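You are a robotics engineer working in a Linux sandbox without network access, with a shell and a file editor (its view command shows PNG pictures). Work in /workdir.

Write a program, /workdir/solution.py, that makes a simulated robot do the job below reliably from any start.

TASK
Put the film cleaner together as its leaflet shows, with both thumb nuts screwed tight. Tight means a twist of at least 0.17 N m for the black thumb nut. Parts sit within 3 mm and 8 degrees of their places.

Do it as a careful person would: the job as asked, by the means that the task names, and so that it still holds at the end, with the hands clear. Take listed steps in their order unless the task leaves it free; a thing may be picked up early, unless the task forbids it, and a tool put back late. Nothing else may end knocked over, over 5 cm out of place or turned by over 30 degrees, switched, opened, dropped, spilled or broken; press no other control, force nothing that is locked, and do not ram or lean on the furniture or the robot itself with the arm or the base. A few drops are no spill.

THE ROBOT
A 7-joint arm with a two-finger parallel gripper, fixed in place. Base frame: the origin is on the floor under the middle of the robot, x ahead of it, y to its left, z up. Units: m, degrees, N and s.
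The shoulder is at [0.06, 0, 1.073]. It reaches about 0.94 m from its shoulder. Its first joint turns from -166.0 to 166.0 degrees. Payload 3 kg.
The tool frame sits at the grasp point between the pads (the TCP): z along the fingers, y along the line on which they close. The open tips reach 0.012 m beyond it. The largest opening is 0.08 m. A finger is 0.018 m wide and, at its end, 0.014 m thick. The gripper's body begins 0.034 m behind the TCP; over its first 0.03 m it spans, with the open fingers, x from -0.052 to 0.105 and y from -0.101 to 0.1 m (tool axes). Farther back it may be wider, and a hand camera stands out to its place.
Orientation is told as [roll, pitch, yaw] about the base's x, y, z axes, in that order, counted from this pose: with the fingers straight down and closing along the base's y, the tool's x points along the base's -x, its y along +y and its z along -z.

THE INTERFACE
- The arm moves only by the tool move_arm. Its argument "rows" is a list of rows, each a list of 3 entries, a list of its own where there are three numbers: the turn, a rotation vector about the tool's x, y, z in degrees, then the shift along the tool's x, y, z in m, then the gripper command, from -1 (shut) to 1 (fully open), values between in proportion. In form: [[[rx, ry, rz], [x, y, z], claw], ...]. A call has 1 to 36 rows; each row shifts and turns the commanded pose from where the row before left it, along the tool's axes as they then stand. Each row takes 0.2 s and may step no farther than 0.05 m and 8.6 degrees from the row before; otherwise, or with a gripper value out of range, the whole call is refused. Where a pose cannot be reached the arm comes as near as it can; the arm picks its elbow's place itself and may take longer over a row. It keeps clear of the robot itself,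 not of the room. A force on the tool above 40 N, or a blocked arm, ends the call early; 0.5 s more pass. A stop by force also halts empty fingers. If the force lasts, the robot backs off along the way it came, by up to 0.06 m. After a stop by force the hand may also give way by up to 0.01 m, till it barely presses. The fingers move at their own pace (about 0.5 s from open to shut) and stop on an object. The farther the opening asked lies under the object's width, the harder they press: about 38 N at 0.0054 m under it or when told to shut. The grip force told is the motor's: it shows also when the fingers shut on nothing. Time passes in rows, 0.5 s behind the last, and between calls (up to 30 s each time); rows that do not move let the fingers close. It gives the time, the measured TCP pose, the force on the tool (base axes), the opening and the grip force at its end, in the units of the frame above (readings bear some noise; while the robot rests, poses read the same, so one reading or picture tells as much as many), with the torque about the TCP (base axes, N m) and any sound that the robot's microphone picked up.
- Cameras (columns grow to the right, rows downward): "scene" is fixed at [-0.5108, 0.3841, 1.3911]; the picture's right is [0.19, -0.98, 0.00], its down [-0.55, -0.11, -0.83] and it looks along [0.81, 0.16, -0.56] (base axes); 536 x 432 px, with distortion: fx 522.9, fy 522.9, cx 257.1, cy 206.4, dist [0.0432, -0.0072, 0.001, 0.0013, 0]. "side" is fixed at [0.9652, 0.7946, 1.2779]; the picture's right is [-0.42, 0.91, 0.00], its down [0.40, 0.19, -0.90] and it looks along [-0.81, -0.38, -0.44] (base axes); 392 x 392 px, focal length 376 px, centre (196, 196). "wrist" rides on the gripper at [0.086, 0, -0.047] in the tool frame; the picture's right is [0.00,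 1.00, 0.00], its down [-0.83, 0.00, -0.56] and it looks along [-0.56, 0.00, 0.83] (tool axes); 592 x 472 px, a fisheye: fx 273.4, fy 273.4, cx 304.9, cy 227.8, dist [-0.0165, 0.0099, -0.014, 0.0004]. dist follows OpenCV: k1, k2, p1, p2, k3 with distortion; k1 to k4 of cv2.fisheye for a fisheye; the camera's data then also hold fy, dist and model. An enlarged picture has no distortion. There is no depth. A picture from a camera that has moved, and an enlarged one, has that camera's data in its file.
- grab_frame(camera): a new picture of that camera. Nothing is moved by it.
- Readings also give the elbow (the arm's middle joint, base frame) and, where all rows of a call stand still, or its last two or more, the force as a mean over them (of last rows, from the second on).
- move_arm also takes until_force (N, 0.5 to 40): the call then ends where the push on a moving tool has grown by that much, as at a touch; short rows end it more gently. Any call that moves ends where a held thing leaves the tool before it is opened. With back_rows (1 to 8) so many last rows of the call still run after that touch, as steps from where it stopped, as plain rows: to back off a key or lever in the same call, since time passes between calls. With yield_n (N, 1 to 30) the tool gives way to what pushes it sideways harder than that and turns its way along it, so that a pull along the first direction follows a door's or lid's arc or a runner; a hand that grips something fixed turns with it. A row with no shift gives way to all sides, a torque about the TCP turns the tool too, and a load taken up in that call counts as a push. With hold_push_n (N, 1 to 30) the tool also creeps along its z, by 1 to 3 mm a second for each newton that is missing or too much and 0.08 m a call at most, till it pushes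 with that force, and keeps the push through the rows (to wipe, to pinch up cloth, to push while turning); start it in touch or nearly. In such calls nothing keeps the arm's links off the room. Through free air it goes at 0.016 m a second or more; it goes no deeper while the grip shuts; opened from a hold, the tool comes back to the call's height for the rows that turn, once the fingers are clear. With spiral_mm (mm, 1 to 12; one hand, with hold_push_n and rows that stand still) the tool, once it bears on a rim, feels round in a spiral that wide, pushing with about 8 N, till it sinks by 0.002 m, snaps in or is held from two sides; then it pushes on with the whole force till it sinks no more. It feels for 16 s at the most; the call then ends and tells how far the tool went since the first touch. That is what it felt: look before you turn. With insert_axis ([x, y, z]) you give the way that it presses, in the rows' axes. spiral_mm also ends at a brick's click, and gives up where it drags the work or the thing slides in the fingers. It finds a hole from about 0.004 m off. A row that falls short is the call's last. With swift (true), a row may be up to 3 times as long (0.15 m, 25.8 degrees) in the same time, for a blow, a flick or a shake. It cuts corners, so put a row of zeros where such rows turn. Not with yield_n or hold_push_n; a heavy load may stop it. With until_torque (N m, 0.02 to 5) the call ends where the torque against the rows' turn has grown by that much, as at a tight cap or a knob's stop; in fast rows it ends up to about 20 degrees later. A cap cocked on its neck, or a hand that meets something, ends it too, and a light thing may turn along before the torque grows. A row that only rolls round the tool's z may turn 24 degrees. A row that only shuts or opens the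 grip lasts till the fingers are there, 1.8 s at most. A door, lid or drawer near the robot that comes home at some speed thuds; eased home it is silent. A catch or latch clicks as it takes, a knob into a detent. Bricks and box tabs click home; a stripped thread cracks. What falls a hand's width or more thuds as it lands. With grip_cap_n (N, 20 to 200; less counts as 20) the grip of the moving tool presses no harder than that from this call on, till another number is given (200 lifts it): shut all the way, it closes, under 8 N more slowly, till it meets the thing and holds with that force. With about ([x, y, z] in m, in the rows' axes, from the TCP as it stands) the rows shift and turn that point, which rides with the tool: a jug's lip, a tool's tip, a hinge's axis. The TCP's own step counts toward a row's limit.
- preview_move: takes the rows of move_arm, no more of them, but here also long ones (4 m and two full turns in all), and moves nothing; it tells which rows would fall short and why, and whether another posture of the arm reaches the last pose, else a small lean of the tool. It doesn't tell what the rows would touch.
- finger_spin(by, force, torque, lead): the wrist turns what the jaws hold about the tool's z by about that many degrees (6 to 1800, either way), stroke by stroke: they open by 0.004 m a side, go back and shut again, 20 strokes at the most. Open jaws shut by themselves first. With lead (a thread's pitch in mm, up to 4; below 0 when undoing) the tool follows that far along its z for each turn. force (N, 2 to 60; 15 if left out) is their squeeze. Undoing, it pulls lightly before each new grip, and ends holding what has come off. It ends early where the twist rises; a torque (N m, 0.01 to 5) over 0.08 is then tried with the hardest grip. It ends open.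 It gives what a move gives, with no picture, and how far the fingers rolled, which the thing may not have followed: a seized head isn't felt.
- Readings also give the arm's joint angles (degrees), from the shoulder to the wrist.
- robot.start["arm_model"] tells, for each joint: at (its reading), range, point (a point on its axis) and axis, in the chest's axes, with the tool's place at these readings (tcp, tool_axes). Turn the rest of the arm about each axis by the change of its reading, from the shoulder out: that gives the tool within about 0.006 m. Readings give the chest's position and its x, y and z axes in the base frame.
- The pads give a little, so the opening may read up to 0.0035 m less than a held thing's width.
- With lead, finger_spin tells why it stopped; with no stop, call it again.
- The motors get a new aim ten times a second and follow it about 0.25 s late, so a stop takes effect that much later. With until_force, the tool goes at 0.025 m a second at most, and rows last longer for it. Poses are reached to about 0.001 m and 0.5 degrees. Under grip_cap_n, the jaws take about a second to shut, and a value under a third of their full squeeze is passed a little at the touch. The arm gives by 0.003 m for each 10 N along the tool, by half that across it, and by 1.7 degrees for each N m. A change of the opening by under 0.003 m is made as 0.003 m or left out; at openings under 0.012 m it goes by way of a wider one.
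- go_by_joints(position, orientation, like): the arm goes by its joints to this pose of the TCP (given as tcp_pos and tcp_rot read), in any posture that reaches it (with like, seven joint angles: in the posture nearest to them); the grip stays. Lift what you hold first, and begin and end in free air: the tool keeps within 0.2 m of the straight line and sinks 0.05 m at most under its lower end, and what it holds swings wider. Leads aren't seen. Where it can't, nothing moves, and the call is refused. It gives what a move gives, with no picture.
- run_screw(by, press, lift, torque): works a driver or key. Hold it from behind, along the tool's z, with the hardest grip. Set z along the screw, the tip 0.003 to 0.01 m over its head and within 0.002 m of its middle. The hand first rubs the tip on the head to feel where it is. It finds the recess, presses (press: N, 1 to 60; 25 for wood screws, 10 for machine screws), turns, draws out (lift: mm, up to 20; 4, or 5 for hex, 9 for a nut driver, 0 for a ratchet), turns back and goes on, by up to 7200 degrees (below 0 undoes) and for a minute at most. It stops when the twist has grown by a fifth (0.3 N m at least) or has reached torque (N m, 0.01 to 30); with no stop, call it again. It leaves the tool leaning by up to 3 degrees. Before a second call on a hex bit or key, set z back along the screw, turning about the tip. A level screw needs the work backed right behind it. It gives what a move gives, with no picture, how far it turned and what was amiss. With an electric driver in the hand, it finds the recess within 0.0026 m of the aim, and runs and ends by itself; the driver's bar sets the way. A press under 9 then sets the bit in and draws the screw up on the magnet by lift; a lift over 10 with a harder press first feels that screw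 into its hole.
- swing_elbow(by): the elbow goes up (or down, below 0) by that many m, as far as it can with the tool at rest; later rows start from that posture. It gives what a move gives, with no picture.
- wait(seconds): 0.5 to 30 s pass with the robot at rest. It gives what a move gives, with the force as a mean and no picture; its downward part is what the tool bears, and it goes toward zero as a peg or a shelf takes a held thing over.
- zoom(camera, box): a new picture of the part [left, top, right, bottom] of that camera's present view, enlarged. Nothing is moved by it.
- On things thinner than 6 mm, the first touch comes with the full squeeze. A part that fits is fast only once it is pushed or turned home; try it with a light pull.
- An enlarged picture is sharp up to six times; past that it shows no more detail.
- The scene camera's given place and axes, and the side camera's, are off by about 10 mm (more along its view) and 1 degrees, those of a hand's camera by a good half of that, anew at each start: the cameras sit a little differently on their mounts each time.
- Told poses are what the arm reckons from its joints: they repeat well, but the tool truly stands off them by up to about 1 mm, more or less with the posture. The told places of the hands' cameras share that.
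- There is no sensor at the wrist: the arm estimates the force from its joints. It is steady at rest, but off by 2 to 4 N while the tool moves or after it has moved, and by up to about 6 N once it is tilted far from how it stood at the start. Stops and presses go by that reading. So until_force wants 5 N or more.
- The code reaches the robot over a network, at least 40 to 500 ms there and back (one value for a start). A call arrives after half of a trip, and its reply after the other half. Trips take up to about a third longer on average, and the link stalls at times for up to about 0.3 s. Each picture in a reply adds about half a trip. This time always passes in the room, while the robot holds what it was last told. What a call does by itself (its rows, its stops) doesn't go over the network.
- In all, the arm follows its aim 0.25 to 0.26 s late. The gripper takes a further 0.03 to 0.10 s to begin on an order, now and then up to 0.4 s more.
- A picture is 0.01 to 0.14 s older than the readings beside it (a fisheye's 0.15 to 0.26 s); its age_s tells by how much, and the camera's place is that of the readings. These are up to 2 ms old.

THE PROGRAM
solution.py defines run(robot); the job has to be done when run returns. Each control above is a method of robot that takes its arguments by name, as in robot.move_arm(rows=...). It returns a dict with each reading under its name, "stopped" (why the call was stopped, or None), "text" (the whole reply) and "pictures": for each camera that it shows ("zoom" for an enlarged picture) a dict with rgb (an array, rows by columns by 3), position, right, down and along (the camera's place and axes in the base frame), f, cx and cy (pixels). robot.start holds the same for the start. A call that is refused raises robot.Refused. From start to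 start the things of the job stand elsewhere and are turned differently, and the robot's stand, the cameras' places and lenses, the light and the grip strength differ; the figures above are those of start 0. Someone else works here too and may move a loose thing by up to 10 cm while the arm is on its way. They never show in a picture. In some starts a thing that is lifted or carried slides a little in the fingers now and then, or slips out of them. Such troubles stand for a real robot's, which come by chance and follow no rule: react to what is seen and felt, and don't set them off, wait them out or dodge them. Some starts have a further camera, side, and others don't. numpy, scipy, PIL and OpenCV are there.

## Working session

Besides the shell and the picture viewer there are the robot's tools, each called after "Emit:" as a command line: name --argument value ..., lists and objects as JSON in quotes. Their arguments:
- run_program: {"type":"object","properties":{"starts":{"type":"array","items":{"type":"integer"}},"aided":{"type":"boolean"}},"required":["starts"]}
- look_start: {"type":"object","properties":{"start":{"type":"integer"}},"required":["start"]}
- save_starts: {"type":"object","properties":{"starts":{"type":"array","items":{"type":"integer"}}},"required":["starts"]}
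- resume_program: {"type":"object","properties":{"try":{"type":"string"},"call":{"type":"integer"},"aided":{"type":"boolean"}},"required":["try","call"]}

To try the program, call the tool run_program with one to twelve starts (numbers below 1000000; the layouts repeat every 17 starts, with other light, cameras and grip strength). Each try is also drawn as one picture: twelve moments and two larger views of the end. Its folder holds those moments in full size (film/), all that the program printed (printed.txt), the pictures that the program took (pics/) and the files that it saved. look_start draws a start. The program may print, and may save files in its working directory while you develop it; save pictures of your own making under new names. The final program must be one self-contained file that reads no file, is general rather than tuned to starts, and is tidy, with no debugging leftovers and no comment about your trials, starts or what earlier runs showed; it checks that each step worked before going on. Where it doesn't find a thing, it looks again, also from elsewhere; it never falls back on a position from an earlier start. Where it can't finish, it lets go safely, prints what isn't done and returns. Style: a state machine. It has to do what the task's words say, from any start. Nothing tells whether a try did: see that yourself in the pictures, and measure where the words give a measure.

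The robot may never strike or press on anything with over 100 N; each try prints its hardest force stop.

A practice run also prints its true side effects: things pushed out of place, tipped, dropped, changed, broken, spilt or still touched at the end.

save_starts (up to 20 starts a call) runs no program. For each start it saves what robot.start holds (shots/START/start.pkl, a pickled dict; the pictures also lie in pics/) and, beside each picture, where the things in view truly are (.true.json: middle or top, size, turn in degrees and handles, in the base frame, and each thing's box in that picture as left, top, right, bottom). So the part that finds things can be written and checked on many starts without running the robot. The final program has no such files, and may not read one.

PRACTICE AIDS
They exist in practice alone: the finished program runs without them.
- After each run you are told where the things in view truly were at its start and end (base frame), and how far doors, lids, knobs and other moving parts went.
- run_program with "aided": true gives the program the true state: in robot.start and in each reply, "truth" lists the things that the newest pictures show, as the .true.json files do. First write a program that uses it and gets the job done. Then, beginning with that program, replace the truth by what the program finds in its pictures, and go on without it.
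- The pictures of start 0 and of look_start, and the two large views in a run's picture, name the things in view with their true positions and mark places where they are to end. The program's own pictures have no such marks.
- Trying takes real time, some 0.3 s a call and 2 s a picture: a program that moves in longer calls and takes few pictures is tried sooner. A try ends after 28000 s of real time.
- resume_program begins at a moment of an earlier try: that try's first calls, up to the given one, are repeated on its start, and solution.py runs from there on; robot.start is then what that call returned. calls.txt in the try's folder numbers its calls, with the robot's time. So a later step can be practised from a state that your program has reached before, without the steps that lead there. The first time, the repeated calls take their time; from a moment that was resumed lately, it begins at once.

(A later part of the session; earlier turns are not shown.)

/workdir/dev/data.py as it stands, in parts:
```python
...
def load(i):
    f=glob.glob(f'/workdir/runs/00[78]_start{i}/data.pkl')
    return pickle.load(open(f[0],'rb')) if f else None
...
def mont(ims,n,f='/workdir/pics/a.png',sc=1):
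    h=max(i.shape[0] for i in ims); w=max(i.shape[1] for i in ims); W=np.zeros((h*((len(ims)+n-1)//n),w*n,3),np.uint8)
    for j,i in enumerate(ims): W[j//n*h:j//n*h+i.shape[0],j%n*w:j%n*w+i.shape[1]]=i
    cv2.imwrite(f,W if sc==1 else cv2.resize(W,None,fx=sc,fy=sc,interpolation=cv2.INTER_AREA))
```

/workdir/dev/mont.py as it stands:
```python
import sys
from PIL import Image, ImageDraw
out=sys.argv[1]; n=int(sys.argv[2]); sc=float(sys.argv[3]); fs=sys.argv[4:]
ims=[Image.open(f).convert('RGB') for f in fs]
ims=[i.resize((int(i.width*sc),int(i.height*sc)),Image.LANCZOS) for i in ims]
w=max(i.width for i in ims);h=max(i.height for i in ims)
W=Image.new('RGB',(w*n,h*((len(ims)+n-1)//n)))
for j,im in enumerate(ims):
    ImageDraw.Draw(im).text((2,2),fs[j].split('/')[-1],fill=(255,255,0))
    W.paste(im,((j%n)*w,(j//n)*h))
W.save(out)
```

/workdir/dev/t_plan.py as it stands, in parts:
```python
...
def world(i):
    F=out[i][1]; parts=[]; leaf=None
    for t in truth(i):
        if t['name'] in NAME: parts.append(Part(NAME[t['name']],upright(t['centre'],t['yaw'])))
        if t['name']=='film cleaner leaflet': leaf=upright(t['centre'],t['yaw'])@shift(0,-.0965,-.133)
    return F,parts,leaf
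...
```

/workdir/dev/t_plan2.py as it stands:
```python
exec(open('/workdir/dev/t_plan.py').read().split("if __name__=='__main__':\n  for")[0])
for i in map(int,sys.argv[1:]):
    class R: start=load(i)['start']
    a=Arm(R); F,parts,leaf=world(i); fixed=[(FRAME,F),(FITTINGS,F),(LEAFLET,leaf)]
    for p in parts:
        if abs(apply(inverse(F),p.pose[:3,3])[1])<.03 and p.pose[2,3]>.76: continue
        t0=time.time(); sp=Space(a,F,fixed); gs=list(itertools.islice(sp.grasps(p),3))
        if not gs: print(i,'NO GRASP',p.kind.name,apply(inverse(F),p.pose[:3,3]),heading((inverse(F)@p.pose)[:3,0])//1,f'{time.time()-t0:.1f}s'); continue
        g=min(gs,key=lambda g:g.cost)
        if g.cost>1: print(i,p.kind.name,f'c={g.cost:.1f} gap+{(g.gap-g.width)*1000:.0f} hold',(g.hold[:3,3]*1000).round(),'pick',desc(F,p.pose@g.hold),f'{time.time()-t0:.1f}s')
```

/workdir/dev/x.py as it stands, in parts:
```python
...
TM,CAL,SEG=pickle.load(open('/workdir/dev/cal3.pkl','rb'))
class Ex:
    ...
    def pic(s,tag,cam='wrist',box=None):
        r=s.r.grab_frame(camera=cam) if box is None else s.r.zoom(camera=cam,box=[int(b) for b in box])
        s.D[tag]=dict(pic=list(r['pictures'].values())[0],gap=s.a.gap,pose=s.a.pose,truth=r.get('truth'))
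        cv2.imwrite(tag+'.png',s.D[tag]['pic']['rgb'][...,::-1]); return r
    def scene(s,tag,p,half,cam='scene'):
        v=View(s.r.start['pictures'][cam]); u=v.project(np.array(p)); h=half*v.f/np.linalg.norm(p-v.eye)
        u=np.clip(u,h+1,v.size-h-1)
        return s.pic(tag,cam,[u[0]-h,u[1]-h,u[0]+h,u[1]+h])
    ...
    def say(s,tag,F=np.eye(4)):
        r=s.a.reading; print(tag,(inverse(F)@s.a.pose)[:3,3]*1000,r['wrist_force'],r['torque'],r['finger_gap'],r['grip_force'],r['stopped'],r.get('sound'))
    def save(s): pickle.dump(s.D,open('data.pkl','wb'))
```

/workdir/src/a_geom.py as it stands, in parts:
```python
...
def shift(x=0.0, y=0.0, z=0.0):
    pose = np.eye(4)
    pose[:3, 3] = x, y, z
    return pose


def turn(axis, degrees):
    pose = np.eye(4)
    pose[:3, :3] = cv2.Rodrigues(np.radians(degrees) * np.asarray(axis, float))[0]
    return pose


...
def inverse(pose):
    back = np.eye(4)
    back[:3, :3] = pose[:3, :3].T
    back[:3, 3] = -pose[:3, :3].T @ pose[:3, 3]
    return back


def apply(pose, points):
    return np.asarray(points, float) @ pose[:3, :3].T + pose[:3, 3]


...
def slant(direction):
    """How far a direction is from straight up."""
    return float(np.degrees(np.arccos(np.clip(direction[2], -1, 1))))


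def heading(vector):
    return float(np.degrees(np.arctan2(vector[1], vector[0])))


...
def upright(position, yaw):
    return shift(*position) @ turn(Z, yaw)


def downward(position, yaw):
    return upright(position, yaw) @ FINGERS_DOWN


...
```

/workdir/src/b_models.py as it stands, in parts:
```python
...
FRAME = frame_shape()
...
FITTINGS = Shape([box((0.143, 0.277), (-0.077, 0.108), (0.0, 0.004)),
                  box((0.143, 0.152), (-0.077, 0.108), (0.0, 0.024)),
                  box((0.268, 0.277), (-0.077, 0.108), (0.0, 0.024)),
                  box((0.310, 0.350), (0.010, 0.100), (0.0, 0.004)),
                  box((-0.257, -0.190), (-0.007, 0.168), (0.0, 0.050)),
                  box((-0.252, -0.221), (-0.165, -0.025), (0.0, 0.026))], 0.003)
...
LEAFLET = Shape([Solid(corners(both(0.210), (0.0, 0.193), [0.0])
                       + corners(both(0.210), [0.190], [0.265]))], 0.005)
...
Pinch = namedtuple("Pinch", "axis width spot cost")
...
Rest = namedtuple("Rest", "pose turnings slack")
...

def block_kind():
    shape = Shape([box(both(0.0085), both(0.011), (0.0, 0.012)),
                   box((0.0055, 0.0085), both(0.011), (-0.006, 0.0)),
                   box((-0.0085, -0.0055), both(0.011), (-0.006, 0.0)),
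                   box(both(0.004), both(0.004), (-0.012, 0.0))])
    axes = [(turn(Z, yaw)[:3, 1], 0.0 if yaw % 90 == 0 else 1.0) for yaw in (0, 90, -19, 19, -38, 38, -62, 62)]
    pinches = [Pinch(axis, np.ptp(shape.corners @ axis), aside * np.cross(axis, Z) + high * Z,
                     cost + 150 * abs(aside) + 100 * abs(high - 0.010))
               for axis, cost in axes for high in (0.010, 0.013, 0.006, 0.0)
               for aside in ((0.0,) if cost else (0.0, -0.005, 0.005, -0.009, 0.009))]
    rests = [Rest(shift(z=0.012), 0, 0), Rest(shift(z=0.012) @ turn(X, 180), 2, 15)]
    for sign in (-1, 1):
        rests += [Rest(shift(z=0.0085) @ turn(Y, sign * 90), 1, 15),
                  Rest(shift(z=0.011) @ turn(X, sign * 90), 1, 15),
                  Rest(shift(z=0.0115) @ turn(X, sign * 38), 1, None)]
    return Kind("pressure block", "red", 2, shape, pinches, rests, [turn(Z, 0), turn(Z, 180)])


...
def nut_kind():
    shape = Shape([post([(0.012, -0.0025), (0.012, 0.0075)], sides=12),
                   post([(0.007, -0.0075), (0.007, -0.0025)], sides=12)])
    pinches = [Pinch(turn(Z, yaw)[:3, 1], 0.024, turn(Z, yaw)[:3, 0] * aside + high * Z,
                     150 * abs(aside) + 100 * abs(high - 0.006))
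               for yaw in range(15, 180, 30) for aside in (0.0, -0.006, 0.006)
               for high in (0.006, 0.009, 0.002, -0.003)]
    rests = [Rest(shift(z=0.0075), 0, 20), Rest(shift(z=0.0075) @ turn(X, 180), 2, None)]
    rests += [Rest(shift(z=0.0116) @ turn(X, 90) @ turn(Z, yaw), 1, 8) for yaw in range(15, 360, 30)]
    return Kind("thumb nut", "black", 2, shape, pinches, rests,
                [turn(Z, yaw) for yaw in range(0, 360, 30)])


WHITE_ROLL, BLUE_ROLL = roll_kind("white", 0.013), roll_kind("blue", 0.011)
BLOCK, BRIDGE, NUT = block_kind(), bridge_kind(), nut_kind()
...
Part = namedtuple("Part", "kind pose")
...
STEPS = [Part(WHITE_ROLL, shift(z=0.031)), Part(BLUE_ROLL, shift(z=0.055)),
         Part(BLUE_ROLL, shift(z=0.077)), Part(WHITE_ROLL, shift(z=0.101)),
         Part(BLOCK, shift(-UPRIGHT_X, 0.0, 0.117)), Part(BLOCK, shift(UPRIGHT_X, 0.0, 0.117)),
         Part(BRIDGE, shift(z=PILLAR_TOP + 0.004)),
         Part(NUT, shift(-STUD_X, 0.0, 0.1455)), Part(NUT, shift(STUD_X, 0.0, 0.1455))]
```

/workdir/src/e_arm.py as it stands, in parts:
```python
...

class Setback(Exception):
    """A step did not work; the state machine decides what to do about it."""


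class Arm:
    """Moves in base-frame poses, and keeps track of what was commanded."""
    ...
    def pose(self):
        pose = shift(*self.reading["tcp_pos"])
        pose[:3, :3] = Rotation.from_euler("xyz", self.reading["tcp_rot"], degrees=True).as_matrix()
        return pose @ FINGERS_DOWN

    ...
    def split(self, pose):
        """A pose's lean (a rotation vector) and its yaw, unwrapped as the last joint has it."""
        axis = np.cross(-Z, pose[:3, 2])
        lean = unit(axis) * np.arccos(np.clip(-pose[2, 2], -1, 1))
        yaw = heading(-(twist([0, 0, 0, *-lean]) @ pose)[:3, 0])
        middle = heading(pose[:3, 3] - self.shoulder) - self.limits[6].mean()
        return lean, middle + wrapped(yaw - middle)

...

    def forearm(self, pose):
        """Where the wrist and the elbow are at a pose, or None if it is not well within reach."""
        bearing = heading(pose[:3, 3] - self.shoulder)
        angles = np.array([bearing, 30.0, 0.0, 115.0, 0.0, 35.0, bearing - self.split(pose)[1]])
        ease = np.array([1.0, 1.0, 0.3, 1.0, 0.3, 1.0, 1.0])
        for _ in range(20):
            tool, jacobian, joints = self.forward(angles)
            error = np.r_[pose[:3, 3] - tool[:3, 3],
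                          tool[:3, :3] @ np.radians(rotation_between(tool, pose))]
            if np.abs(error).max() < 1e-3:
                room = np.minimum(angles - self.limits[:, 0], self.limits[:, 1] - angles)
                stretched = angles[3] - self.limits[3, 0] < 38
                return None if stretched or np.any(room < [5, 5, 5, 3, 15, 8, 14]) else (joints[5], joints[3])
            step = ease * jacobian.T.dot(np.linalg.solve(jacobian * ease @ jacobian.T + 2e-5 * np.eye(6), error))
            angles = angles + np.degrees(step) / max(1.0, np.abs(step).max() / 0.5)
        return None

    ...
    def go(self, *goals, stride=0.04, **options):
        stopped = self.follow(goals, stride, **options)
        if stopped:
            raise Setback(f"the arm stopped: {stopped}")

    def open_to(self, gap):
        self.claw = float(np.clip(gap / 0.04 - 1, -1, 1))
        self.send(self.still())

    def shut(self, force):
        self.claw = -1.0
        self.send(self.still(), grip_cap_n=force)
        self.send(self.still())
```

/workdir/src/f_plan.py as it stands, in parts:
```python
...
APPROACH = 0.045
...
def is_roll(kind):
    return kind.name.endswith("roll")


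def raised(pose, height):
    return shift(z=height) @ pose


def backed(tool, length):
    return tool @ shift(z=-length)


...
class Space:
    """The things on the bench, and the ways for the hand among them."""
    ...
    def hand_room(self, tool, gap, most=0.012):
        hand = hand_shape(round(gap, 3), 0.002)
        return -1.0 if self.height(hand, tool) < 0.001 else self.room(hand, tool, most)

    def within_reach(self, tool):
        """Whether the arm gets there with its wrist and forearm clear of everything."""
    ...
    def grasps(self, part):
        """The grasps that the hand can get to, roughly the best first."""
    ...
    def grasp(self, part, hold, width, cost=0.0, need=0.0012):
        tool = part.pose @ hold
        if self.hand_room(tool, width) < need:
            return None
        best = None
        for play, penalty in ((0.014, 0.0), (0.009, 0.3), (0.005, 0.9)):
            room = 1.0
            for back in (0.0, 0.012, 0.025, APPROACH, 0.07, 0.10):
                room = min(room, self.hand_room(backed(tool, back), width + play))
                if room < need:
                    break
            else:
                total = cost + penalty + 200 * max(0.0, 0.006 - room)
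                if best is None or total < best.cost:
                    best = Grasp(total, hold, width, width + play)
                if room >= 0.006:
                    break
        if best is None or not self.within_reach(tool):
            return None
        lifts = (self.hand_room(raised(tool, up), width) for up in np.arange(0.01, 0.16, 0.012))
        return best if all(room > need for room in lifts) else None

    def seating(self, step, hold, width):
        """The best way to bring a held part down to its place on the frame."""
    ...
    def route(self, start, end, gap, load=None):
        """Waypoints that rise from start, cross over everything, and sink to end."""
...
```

```bash
cd /workdir && cat > dev/t_p3.py <<'E'
exec(open('/workdir/dev/t_plan.py').read().split("if __name__=='__main__':\n  for")[0])
i=4
class R: start=load(i)['start']
a=Arm(R); F,parts,leaf=world(i); fixed=[(FRAME,F),(FITTINGS,F),(LEAFLET,leaf)]; sp=Space(a,F,fixed)
print((inverse(F)@leaf)[:3,3],heading((inverse(F)@leaf)[:3,0]))
p=[p for p in parts if p.kind is BLOCK and apply(inverse(F),p.pose[:3,3])[1]>.25][0]
for yaw in range(0,360,15):
    row=''
    for pitch in range(-60,1,6):
        T=F@upright(apply(inverse(F),p.pose[:3,3])+[0,0,.011],yaw)@FINGERS_DOWN@turn(Y,-pitch)@shift(z=-PAD_MIDDLE)
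        row+=f'{sp.hand_room(T,.034,.03)*1000:6.0f}{"R" if a.forearm(T) is not None else " "}{"W" if sp.within_reach(T) else " "}'
    print(f'{yaw:4d}',row)
ims=[]
for i in (4,5,13): 
    s=load(i); ims+=[p['rgb'][...,::-1] for k,p in s['start']['pictures'].items() if k!='wrist']+[s['D'][3]['pic']['rgb'][...,::-1]]
mont(ims,3)
E
python3 dev/t_p3.py
```

```text
[0.0632 0.2155 0.0002] 0.057605755958051466
   0  -1000      30      30      30      24      16       9       4       1      -2      -3  
  15  -1000      30      30      30      25      22      19      14      12      11       7  
  30  -1000      29      26      24      21      18      16      11      10       5       0  
  45  -1000      12      10       7       6       2       0      -3      -4      -9     -12  
  60  -1000      -3      -5      -6      -8     -10     -11     -14     -16     -18     -23  
  75  -1000     -15     -17     -18     -19     -20     -21     -23     -24     -26     -26  
  90  -1000     -28     -28     -27     -27     -28     -28     -26     -26     -22     -18  
 105  -1000     -29     -28     -29     -28     -29     -25     -18     -14      -8      -5  
 120  -1000     -36     -32     -30     -30     -20     -11      -4       0       4       8  
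 135  -1000     -43     -43     -43     -37     -28     -13       3       9      10      16  
 150  -1000     -35     -40     -43     -42     -31     -14       0       3       8      13  
 165  -1000     -43     -44     -42     -40     -34     -20      -4       5      10      15  
 180  -1000     -40     -40     -37     -35     -31     -28     -17      -2      10      19  
 195  -1000R    -32R    -28     -28     -24     -22     -22     -19     -15      -4       8  
 210  -1000R    -30R    -31R    -29R    -28R    -25     -21     -16     -13      -9      -5  
 225  -1000R    -27R    -28R    -28R    -28R    -27     -25     -25     -21     -16      -9  
 240  -1000R    -22R    -25R    -22R    -26RW   -26RW   -25     -27     -25     -23     -19  
 255  -1000     -11     -11     -12     -12     -13     -19     -20     -23     -24     -26  
 270  -1000       9       7       4       1      -2      -4      -7      -9     -13     -18  
 285  -1000      25      21      18      15      12       9       7       4      -0      -5  
 300  -1000      30      30      30      26      23      19      14      12       8       4  
 315  -1000      30      30      30      26      16       9       3       0      -3      -6  
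 330  -1000      30      30      30      30      20      10      -2      -7     -12     -10  
 345  -1000      30      30      30      30      20       8      -1      -9      -9      -9  
```

View /workdir/pics/a.png

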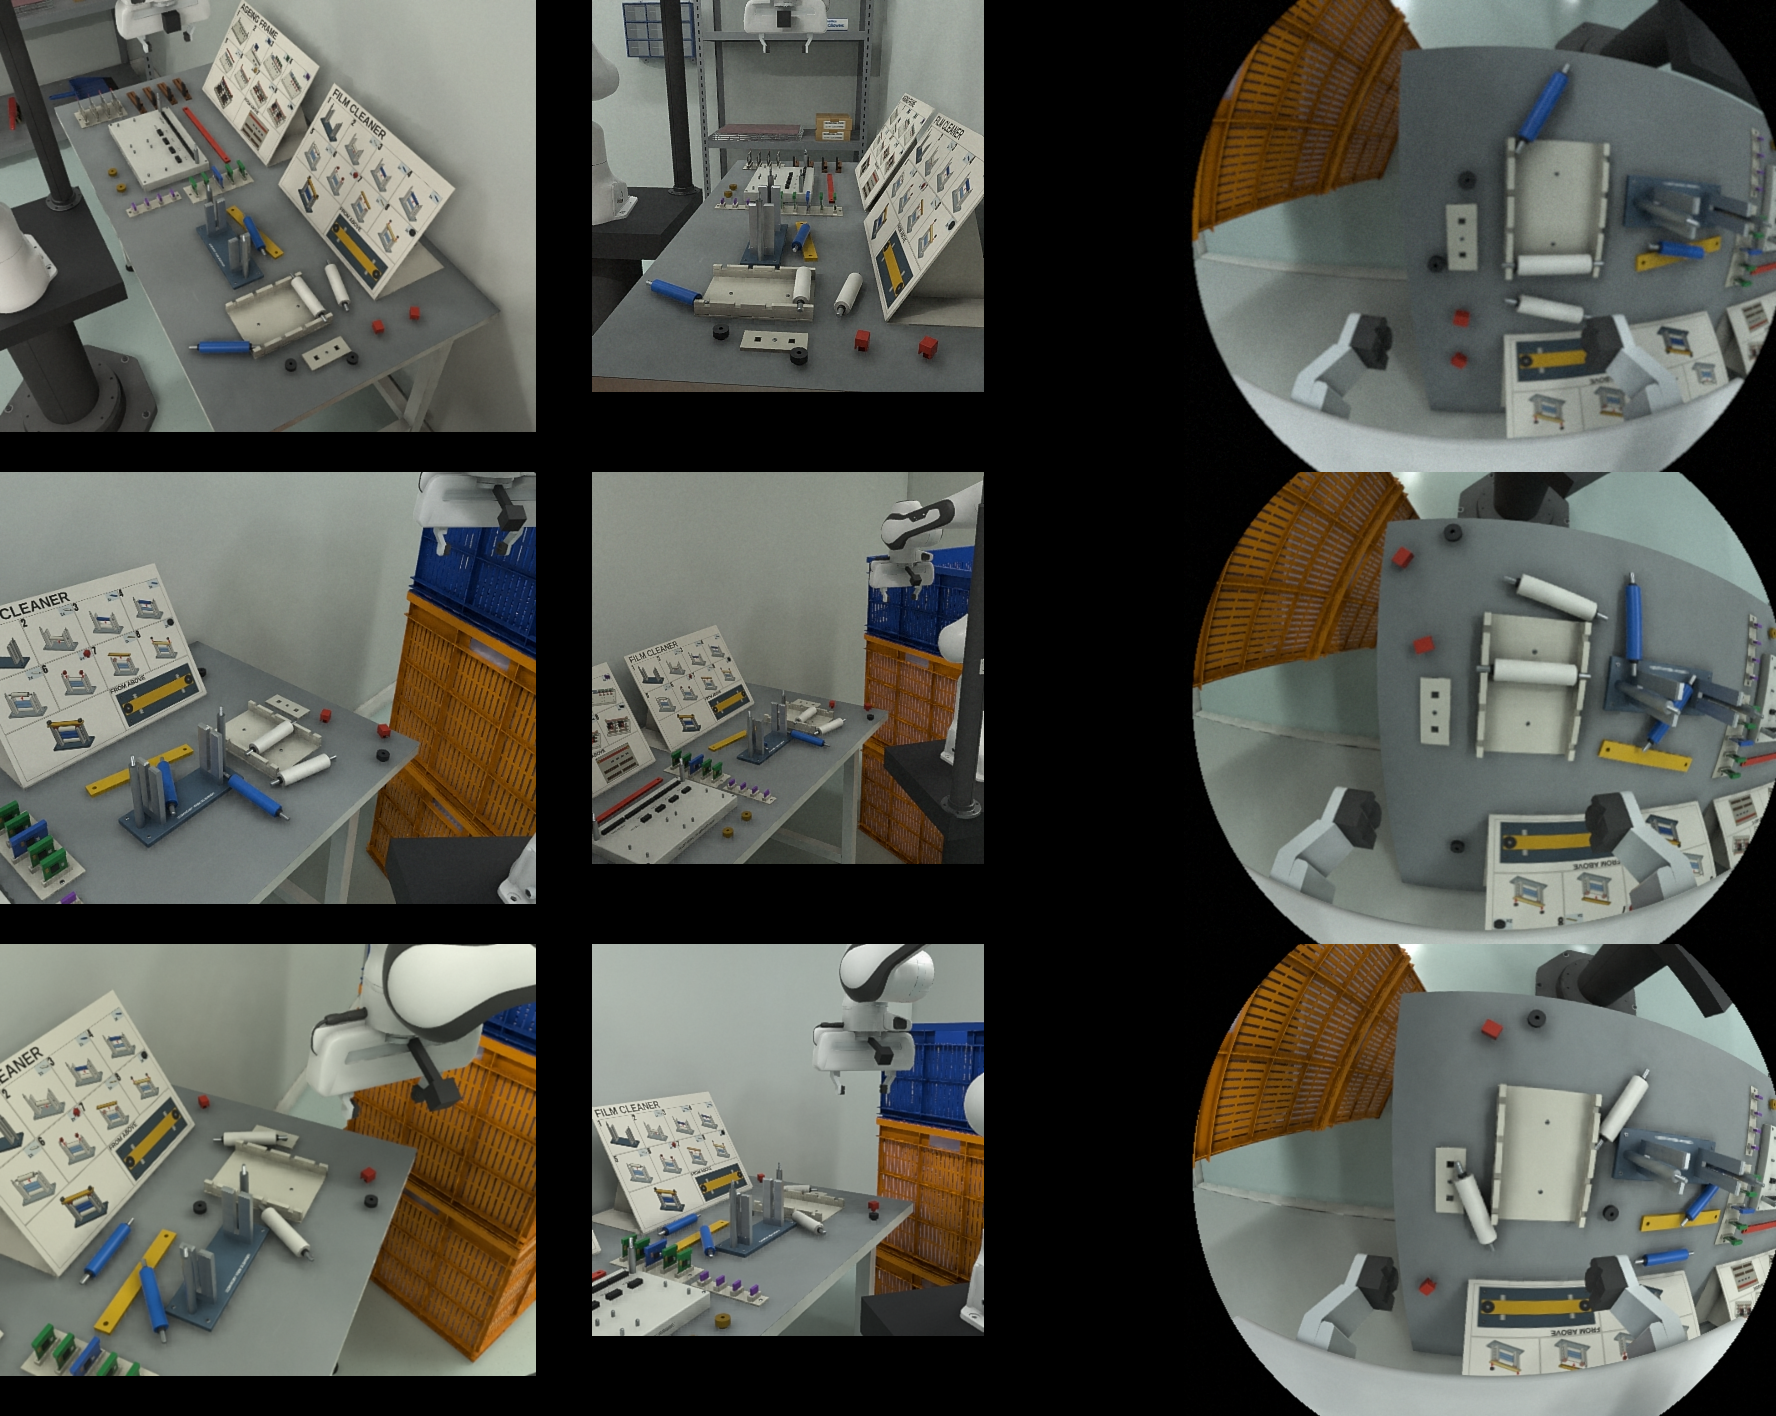

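```bash
cd /workdir && sed -i 's/angles\[3\] - self.limits\[3, 0\] < 38/angles[3] - self.limits[3, 0] < 25/' src/e_arm.py && cat > dev/t_p3.py <<'E'
exec(open('/workdir/dev/t_plan.py').read().split("if __name__=='__main__':\n  for")[0])
i=4
class R: start=load(i)['start']
a=Arm(R); F,parts,leaf=world(i); fixed=[(FRAME,F),(FITTINGS,F),(LEAFLET,leaf)]; sp=Space(a,F,fixed)
p=[p for p in parts if p.kind is BLOCK and apply(inverse(F),p.pose[:3,3])[1]>.25][0]
res=[]
for yaw in range(0,360,10):
  for lean in (0,-7,7,-14,14):
    for pitch in range(-54,50,6):
        T=F@upright(apply(inverse(F),p.pose[:3,3])+[0,0,.011],yaw)@turn(X,lean)@FINGERS_DOWN@turn(Y,-pitch)@shift(z=-PAD_MIDDLE)
        r=sp.hand_room(T,.034,.03)
        if r>0 and a.forearm(T) is not None: res.append((abs(lean),yaw,lean,pitch,round(r*1000),sp.within_reach(T)))
for r in sorted(res): print(r)
E
python3 dev/t_p3.py | head -70
```

```text
(0, 90, 0, 36, 1, np.True_)
(7, 100, -7, 36, 6, np.True_)
(7, 280, 7, -54, 15, np.True_)
(7, 280, 7, -48, 11, np.True_)
(7, 280, 7, -42, 8, np.True_)
(14, 100, -14, 36, 3, np.True_)
(14, 110, -14, 30, 10, np.True_)
(14, 110, -14, 36, 12, np.True_)
(14, 280, 14, -48, 7, np.True_)
(14, 280, 14, -42, 4, np.True_)
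(14, 290, 14, -48, 17, np.True_)
(14, 290, 14, -42, 15, np.True_)
(14, 290, 14, -36, 12, np.True_)
(14, 290, 14, -30, 10, np.True_)
```

```bash
cd /workdir && python3 - <<'E'
s=open('/workdir/src/b_models.py').read()
old=s[s.index("    axes = [(turn(Z, yaw)"):s.index("    rests = [Rest(shift(z=0.012), 0, 0)")]
new='''    pinches = small_pinches(shape, range(0, 180, 15), 90, (0.010, 0.013, 0.006, 0.0))
'''
s=s.replace(old,new)
old=s[s.index("    pinches = [Pinch(turn(Z, yaw)[:3, 1], 0.024"):s.index("    rests = [Rest(shift(z=0.0075), 0, 20)")]
new='''    pinches = small_pinches(shape, range(15, 180, 30), 15, (0.006, 0.009, 0.002, -0.003))
'''
s=s.replace(old,new)
s=s.replace('''def block_kind():''','''def small_pinches(shape, yaws, flats, heights):
    """Pinches all round a small part; square ones on its flats are much preferred."""
    pinches = []
    for yaw, lean in itertools.product(yaws, (0, -7, 7, -14, 14)):
        forward, axis, _ = (turn(Z, yaw) @ turn(X, lean))[:3, :3].T
        askew = 1.0 * (yaw % flats != 0) + 0.12 * abs(lean)
        spots = itertools.product([0.0], heights[:2]) if askew else \\
            itertools.product((0.0, -0.005, 0.005, -0.009, 0.009), heights)
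        pinches += [Pinch(axis, np.ptp(shape.corners @ axis), aside * forward + high * Z,
                          askew + 150 * abs(aside) + 100 * abs(high - heights[0])) for aside, high in spots]
    return pinches


def block_kind():''')
open('/workdir/src/b_models.py','w').write(s)
s=open('/workdir/src/e_arm.py').read()
s=s.replace('''    def forearm(self, pose):''','''    def beyond(self, pose):
        """A quick test for poses that are too far off for the outstretched arm."""
        x, y, z = apply(inverse(pose), self.shoulder)
        return np.hypot(z + WRIST_BACK, np.hypot(x, y) - WRIST_ASIDE) > ARM_LENGTH

    def forearm(self, pose):''')
s=s.replace('''class Setback(''','''ARM_LENGTH, WRIST_BACK, WRIST_ASIDE = 0.719, 0.207, 0.088


class Setback(''')
open('/workdir/src/e_arm.py','w').write(s)
s=open('/workdir/src/f_plan.py').read()
s=s.replace("        if self.hand_room(tool, width) < need:","        if self.arm.beyond(tool) or self.hand_room(tool, width) < need:")
open('/workdir/src/f_plan.py','w').write(s)
E
sed -i "s/\[a-e\]/[a-f]/" dev/x.py; python3 dev/t_plan2.py 4
cat > solution.py <<'E'
exec(open('/workdir/dev/x.py').read())
NAME={'white adhesive roll':WHITE_ROLL,'blue tacky roll':BLUE_ROLL,'red pressure block':BLOCK,'yellow bridge':BRIDGE,'black thumb nut':NUT}
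def run(robot):
    e=Ex(robot); a=e.a; I=9; F=CAL[I][1]
    e.go(F@downward([.15,0,.3],90)@turn(Y,20)); T=e.pic('top')['truth']
    parts=[Part(NAME[t['name']],upright(t['centre'],t['yaw'])) for t in T if t['name'] in NAME]; print(len(parts))
    t=[t for t in T if t['name']=='film cleaner leaflet'][0]; leaf=upright(t['centre'],t['yaw'])@shift(0,-.0965,-.133)
    fixed=[(FRAME,F),(FITTINGS,F),(LEAFLET,leaf)]
    def side(tag,p,h=.09): e.scene(tag,apply(F,p),h)
    for n,step in enumerate(STEPS[:8]):
        res=[]
        for p in [p for p in parts if p.kind is step.kind]:
            sp=Space(a,F,fixed+[(q.kind.shape,q.pose) for q in parts if q is not p])
            for g in itertools.islice(sp.grasps(p),10):
                pl=sp.seating(step,g.hold,g.width)
                if pl: res.append((g.cost+pl.cost-100*(n==0)*(abs(apply(inverse(F),p.pose[:3,3])[1])<.04),p,g,pl,sp))
        c,p,g,pl,sp=min(res,key=lambda r:r[0]); parts=[q for q in parts if q is not p]; fixed.append((step.kind.shape,F@step.pose))
        G=p.pose@g.hold; a.open_to(g.gap)
        e.go(*sp.route(a.aim,backed(G,.1),g.gap),backed(G,APPROACH),stride=.03); e.go(G,stride=.004,until_force=8); a.shut(30); e.say('shut%d'%n,F)
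        e.go(raised(G,.05),stride=.015); e.pic('h%d'%n)
        e.go(*sp.route(a.aim,pl.above,g.width,Part(p.kind,inverse(g.hold))),stride=.03); e.pic('a%d'%n)
        e.go(raised(pl.down,0 if is_roll(p.kind) else -.003),stride=.002,until_force=8); e.say('down%d'%n,F); print((inverse(F)@a.pose@inverse(g.hold))[:3,3]*1000,slant(-a.pose[:3,2])); side('s%d'%n,[0,0,.08],.13); e.pic('d%d'%n)
        if p.kind is NUT: break
        a.open_to(g.width+.008); e.go(backed(a.aim,.1),stride=.015)
        for t in e.pic('e%d'%n)['truth']:
            if p.kind.colour in t['name'] and abs(apply(inverse(F),t['centre'])[1])<.02: print(t['name'],apply(inverse(F),t['centre'])*1000,t['yaw'],t['tilt'])
    print(a.reading['text'])
    e.save()
E
```

```text
4 white roll c=1.8 gap+9 hold [21. -0.  3.] pick p=[227. 159.  16.] z=[-0.08  0.11 -0.99] cam=[-0.96  0.25  0.1 ] 0.8s
4 pressure block c=3.0 gap+14 hold [ 1.  1. 12.] pick p=[346. 261.  24.] z=[-0.02  0.68 -0.74] cam=[-0.2   0.72  0.66] 0.5s
```

Emit:
run_program --starts '[9]' --aided true

```text
start 9: the program ran to its end; ended at 250 s after 121 calls; force stops 0; side effects: fc nut0 is still touched; picture: runs/011_start9/film.png
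truly, at the start (base frame, m): white adhesive roll middle [0.334, 0.422, 0.763], turned 49.0 degrees; blue tacky roll middle [0.362, 0.331, 0.751], turned 53.0 degrees; blue tacky roll middle [0.584, 0.433, 0.751], turned -60.0 degrees; white adhesive roll middle [0.624, 0.205, 0.753], turned 39.0 degrees; red pressure block middle [0.674, 0.321, 0.752], turned -79.0 degrees; red pressure block middle [0.475, 0.572, 0.752], turned 176.0 degrees; yellow bridge middle [0.339, 0.598, 0.744], turned 1.0 degrees; black thumb nut middle [0.47, 0.085, 0.747], turned -166.0 degrees; black thumb nut middle [0.354, 0.226, 0.747], turned 159.0 degrees; green driver card middle [0.176, 0.631, 0.766], turned -45.0 degrees; green driver card middle [0.2, 0.655, 0.766], turned -45.0 degrees; blue pattern card middle [0.224, 0.679, 0.766], turned -45.0 degrees; green driver card middle [0.248, 0.703, 0.766], turned -45.0 degrees; purple blade fuse middle [0.128, 0.602, 0.755], turned -45.0 degrees
truly, at the end (base frame, m): white adhesive roll middle [0.326, 0.466, 0.794], turned -45.0 degrees; blue tacky roll middle [0.354, 0.32, 0.751], turned 54.0 degrees; blue tacky roll middle [0.324, 0.467, 0.77], turned -45.0 degrees; white adhesive roll middle [0.671, 0.259, 0.753], turned 48.0 degrees; red pressure block middle [0.281, 0.51, 0.855], turned -45.0 degrees; red pressure block middle [0.447, 0.527, 0.749], turned -127.0 degrees; yellow bridge middle [0.326, 0.467, 0.873], turned 135.0 degrees; black thumb nut middle [0.263, 0.529, 0.894], turned -83.0 degrees; black thumb nut middle [0.354, 0.226, 0.747], turned 159.0 degrees; green driver card middle [0.176, 0.631, 0.766], turned -45.0 degrees; green driver card middle [0.2, 0.655, 0.766], turned -45.0 degrees; blue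 pattern card middle [0.224, 0.679, 0.766], turned -45.0 degrees; purple blade fuse middle [0.128, 0.602, 0.755], turned -45.0 degrees; green driver card middle [0.248, 0.703, 0.766], turned -45.0 degrees; purple blade fuse middle [0.104, 0.578, 0.755], turned -45.0 degrees; purple blade fuse middle [0.08, 0.554, 0.755], turned -45.0 degrees
 asked; the commanded pose now lies on the row's line, as far along as the tool got None
[ 62.1283   2.3223 116.332 ] 17.901080696021474
red pressure block [-60.8764  -0.0741 114.8012] -45.0 0
shut6 [-61.1024 125.1548  13.9012] [2.0, 0.4, -0.6] [0.04, 0.06, 0.06] 0.0257 27.9 None None
STOP stopped in row 12: the force on the tool changed by as much as was asked; the commanded pose now lies on the row's line, as far along as the tool got t: 223.5
tcp_pos: [0.3034, 0.489, 0.8843]
tcp_rot: [0.0, 0.4, 135.1]
wrist_force: [0.9, 0.7, 0.6]
torque: [-0.34, -0.05, 0.04]
finger_gap: 0.0253
grip_force: 26.3
joint angles: [47.9, 16.6, 15.5, 127.9, -8.0, 36.4, -65.8]
elbow: [0.155, 0.138, 1.3531]
joints allow a turn about the tool's z of: [230.
down6 [-30.187    0.8846 144.1012] [0.9, 0.7, 0.6] [-0.34, -0.05, 0.04] 0.0253 26.3 stopped in row 12: the force on the tool changed by as much as was asked; the commanded pose now lies on the row's line, as far along as the tool got None
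[ -0.127    0.9064 135.6109] 0.39999999999946867
yellow bridge [  1.3504   1.2767 132.8012] 135.0 0
shut7 [ 372.9761 -166.8276   16.7012] [1.3, 0.1, -1.1] [0.02, 0.19, 0.12] 0.0224 26.4 None None
STOP stopped in row 8: the force on the tool changed by as much as was asked; the commanded pose now lies on the row's line, as far along as the tool got t: 249.9
tcp_pos: [0.2628, 0.5294, 0.9007]
tcp_rot: [0.1, -0.1, 119.9]
wrist_force: [1.3, 0.7, -0.8]
torque: [-0.12, 0.18, 0.21]
finger_gap: 0.0218
grip_force: 23.8
joint angles: [50.0, 17.9, 19.1, 123.5, -8.7, 39.9, -44.9]
elbow: [0.1488, 0.149, 1.3502]
joints allow a turn about the tool's z of: [1
down7 [-87.4627   0.8015 160.5012] [1.3, 0.7, -0.8] [-0.12, 0.18, 0.21] 0.0218 23.8 stopped in row 8: the force on the tool changed by as much as was asked; the commanded pose now lies on the row's line, as far along as the tool got None
[-87.4814   0.7908 151.8013] 0.14142132034022756
t: 249.9
tcp_pos: [0.2628, 0.5294, 0.9007]
tcp_rot: [0.1, -0.1, 119.9]
wrist_force: [1.3, 0.7, -0.8]
torque: [-0.12, 0.18, 0.21]
finger_gap: 0.0218
grip_force: 23.8
joint angles: [50.0, 17.9, 19.1, 123.5, -8.7, 39.9, -44.9]
elbow: [0.1488, 0.149, 1.3502]
joints allow a turn about the tool's z of: [170.0, -190.0]
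chest position: [0.0001, 0.0002, 1.073]
chest axes: [[1.0, 0.0, -0.0001], [0.0, 1.0, -0.0002], [0.0001, 0.0002, 1.0]]
stopped in row 8: the force on the tool changed by as much as was asked; the commanded pose now lies on the row's line, as far along as the tool got
```

```bash
cd /workdir/runs/011_start9 && grep -v "^tcp\|^wrist\|^torque\|^finger\|^grip\|^joint\|^elbow" printed.txt | cut -c1-210 | head -50; python3 ../../dev/mont.py ../../pics/a.png 4 0.8 h0.png d0.png h1.png d2.png h4.png d4.png h5.png e5.png h6.png d6.png a7.png d7.png
```

```text
9
shut0 [396.2835  14.8045  15.6012] [1.3, -0.3, -1.0] [-0.01, 0.13, 0.02] 0.0 8.3 None None
down0 [11.6713 -1.5622 44.0012] [2.4, 1.8, -0.2] [-0.46, 0.18, 0.12] 0.0 8.3 None None
[-0.3338 -0.2128 41.6886] 30.2001499384199
shut1 [227.9918 153.4275  18.3012] [0.7, 0.8, -0.2] [-0.11, 0.0, 0.03] 0.0207 24.2 None None
STOP stopped in row 20: the force on the tool changed by as much as was asked; the commanded pose now lies on the row's line, as far along as the tool got t: 73.6
down1 [ 21.0101   3.378  101.3012] [1.7, 1.9, -2.0] [0.09, -0.06, 0.04] 0.0207 24.7 stopped in row 20: the force on the tool changed by as much as was asked; the commanded pose now lies on the row's line, as fa
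[-0.0054  1.0542 96.1594] 24.700189730166237
blue tacky roll [ 2.0568  0.5689 40.8012] -45.0 34
shut2 [ 127.3925 -102.655    16.0012] [2.0, -0.1, 0.3] [-0.11, 0.23, 0.02] 0.0207 24.6 None None
STOP stopped in row 5: the held thing left the tool; the commanded pose is now the measured one t: 94.8
down2 [32.5326  0.0429 82.3012] [1.2, -0.2, 0.2] [0.01, 0.17, 0.03] 0.0 0.0 None None
[ 0.5326  0.0755 79.6012] 0.0
blue tacky roll [ 2.0568  0.5689 40.8012] -45.0 34
shut3 [ 39.9805 -46.4924  25.1012] [0.1, -0.4, -0.2] [0.03, -0.09, 0.04] 0.0253 24.2 None None
down3 [-21.3469   2.0776 108.7012] [0.8, -0.2, -1.0] [0.22, 0.23, -0.08] 0.0253 25.2 None None
[  0.2128   0.6062 106.4918] 36.63275518757037
white adhesive roll [ 2.0568  0.5689 53.8012] -45.0 64
shut4 [350.8073 144.605   25.1012] [2.7, -0.1, -1.2] [-0.01, 0.32, 0.18] 0.0213 27.7 None None
down4 [-61.7244   0.4924 127.6012] [1.2, 1.0, -0.2] [-0.12, 0.12, 0.08] 0.0213 23.9 None None
[-61.7464   0.448  114.9013] 0.22360670692926835
red pressure block [-60.8764  -0.0741 114.8012] -45.0 0
shut5 [ 32.08   180.5678  26.2012] [0.2, -1.1, 0.3] [0.01, -0.02, 0.07] 0.0214 25.2 None None
STOP stopped in row 13: the held thing left the tool; the commanded pose is now the measured one t: 183.7
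STOP stopped in row 17: the force on the tool changed by as much as was asked; the commanded pose now lies on the row's line, as far along as the tool got t: 195.9
down5 [ 62.9404   2.2746 128.9012] [1.7, 1.5, -0.3] [-0.2, 0.3, 0.19] 0.0 32.7 stopped in row 17: the force on the tool changed by as much as was asked; the commanded pose now lies on the row's line, as far alo
[ 62.1283   2.3223 116.332 ] 17.901080696021474
red pressure block [-60.8764  -0.0741 114.8012] -45.0 0
shut6 [-61.1024 125.1548  13.9012] [2.0, 0.4, -0.6] [0.04, 0.06, 0.06] 0.0257 27.9 None None
STOP stopped in row 12: the force on the tool changed by as much as was asked; the commanded pose now lies on the row's line, as far along as the tool got t: 223.5
down6 [-30.187    0.8846 144.1012] [0.9, 0.7, 0.6] [-0.34, -0.05, 0.04] 0.0253 26.3 stopped in row 12: the force on the tool changed by as much as was asked; the commanded pose now lies on the row's line, as fa
[ -0.127    0.9064 135.6109] 0.39999999999946867
yellow bridge [  1.3504   1.2767 132.8012] 135.0 0
shut7 [ 372.9761 -166.8276   16.7012] [1.3, 0.1, -1.1] [0.02, 0.19, 0.12] 0.0224 26.4 None None
STOP stopped in row 8: the force on the tool changed by as much as was asked; the commanded pose now lies on the row's line, as far along as the tool got t: 249.9
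down7 [-87.4627   0.8015 160.5012] [1.3, 0.7, -0.8] [-0.12, 0.18, 0.21] 0.0218 23.8 stopped in row 8: the force on the tool changed by as much as was asked; the commanded pose now lies on the row's line, as far
[-87.4814   0.7908 151.8013] 0.14142132034022756
t: 249.9
chest position: [0.0001, 0.0002, 1.073]
chest axes: [[1.0, 0.0, -0.0001], [0.0, 1.0, -0.0002], [0.0001, 0.0002, 1.0]]
stopped in row 8: the force on the tool changed by as much as was asked; the commanded pose now lies on the row's line, as far along as the tool got
```

View /workdir/pics/a.png

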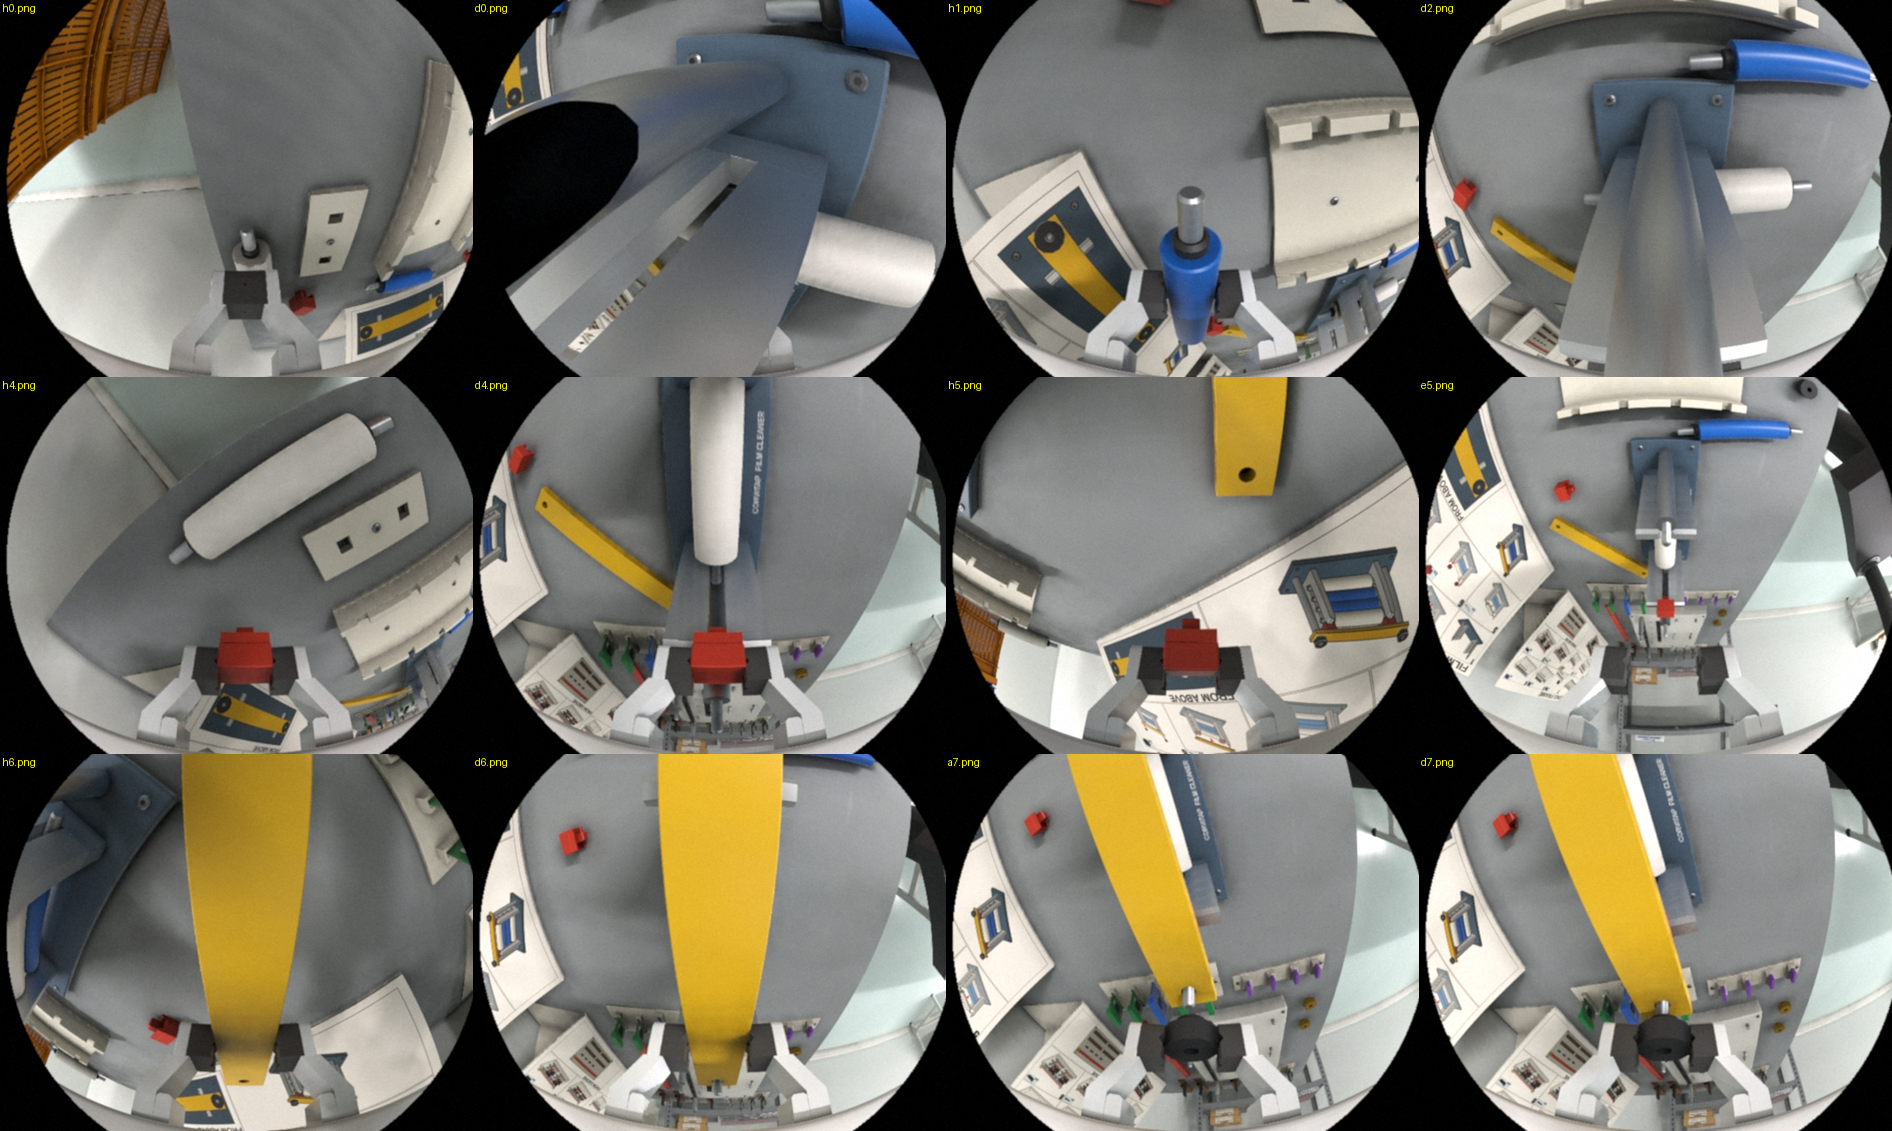

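```bash
cd /workdir && tail -6 runs/011_start9/calls.txt
cat > solution.py <<'E'
exec(open('/workdir/dev/x.py').read())
def run(robot):
    F=CAL[9][1]
    def tr():
        r=robot.grab_frame(camera='wrist')
        for t in r['truth']:
            if 'nut' in t['name'] and t['centre'][2]>.8: print('   nut',apply(inverse(F),t['centre'])*1000,t['yaw'],t['tilt'])
    print(robot.start.keys())
    for k in range(8):
        r=robot.finger_spin(by=540,force=20,lead=1.0,torque=0.25)
        print(k,{k:v for k,v in r.items() if k not in('text','truth','pictures','joint angles','elbow','chest position','chest axes')}); print('   ',r['text'].split('chest axes')[1].split('\n',1)[1][:500]); tr()
        if 'twist' in r['text'] and k>5: break
E
```

```text
116 242.3 s grab_frame
117 247.4 s move_arm
118 247.6 s grab_frame
119 249.9 s move_arm
120 250.1 s zoom
121 250.3 s grab_frame
```

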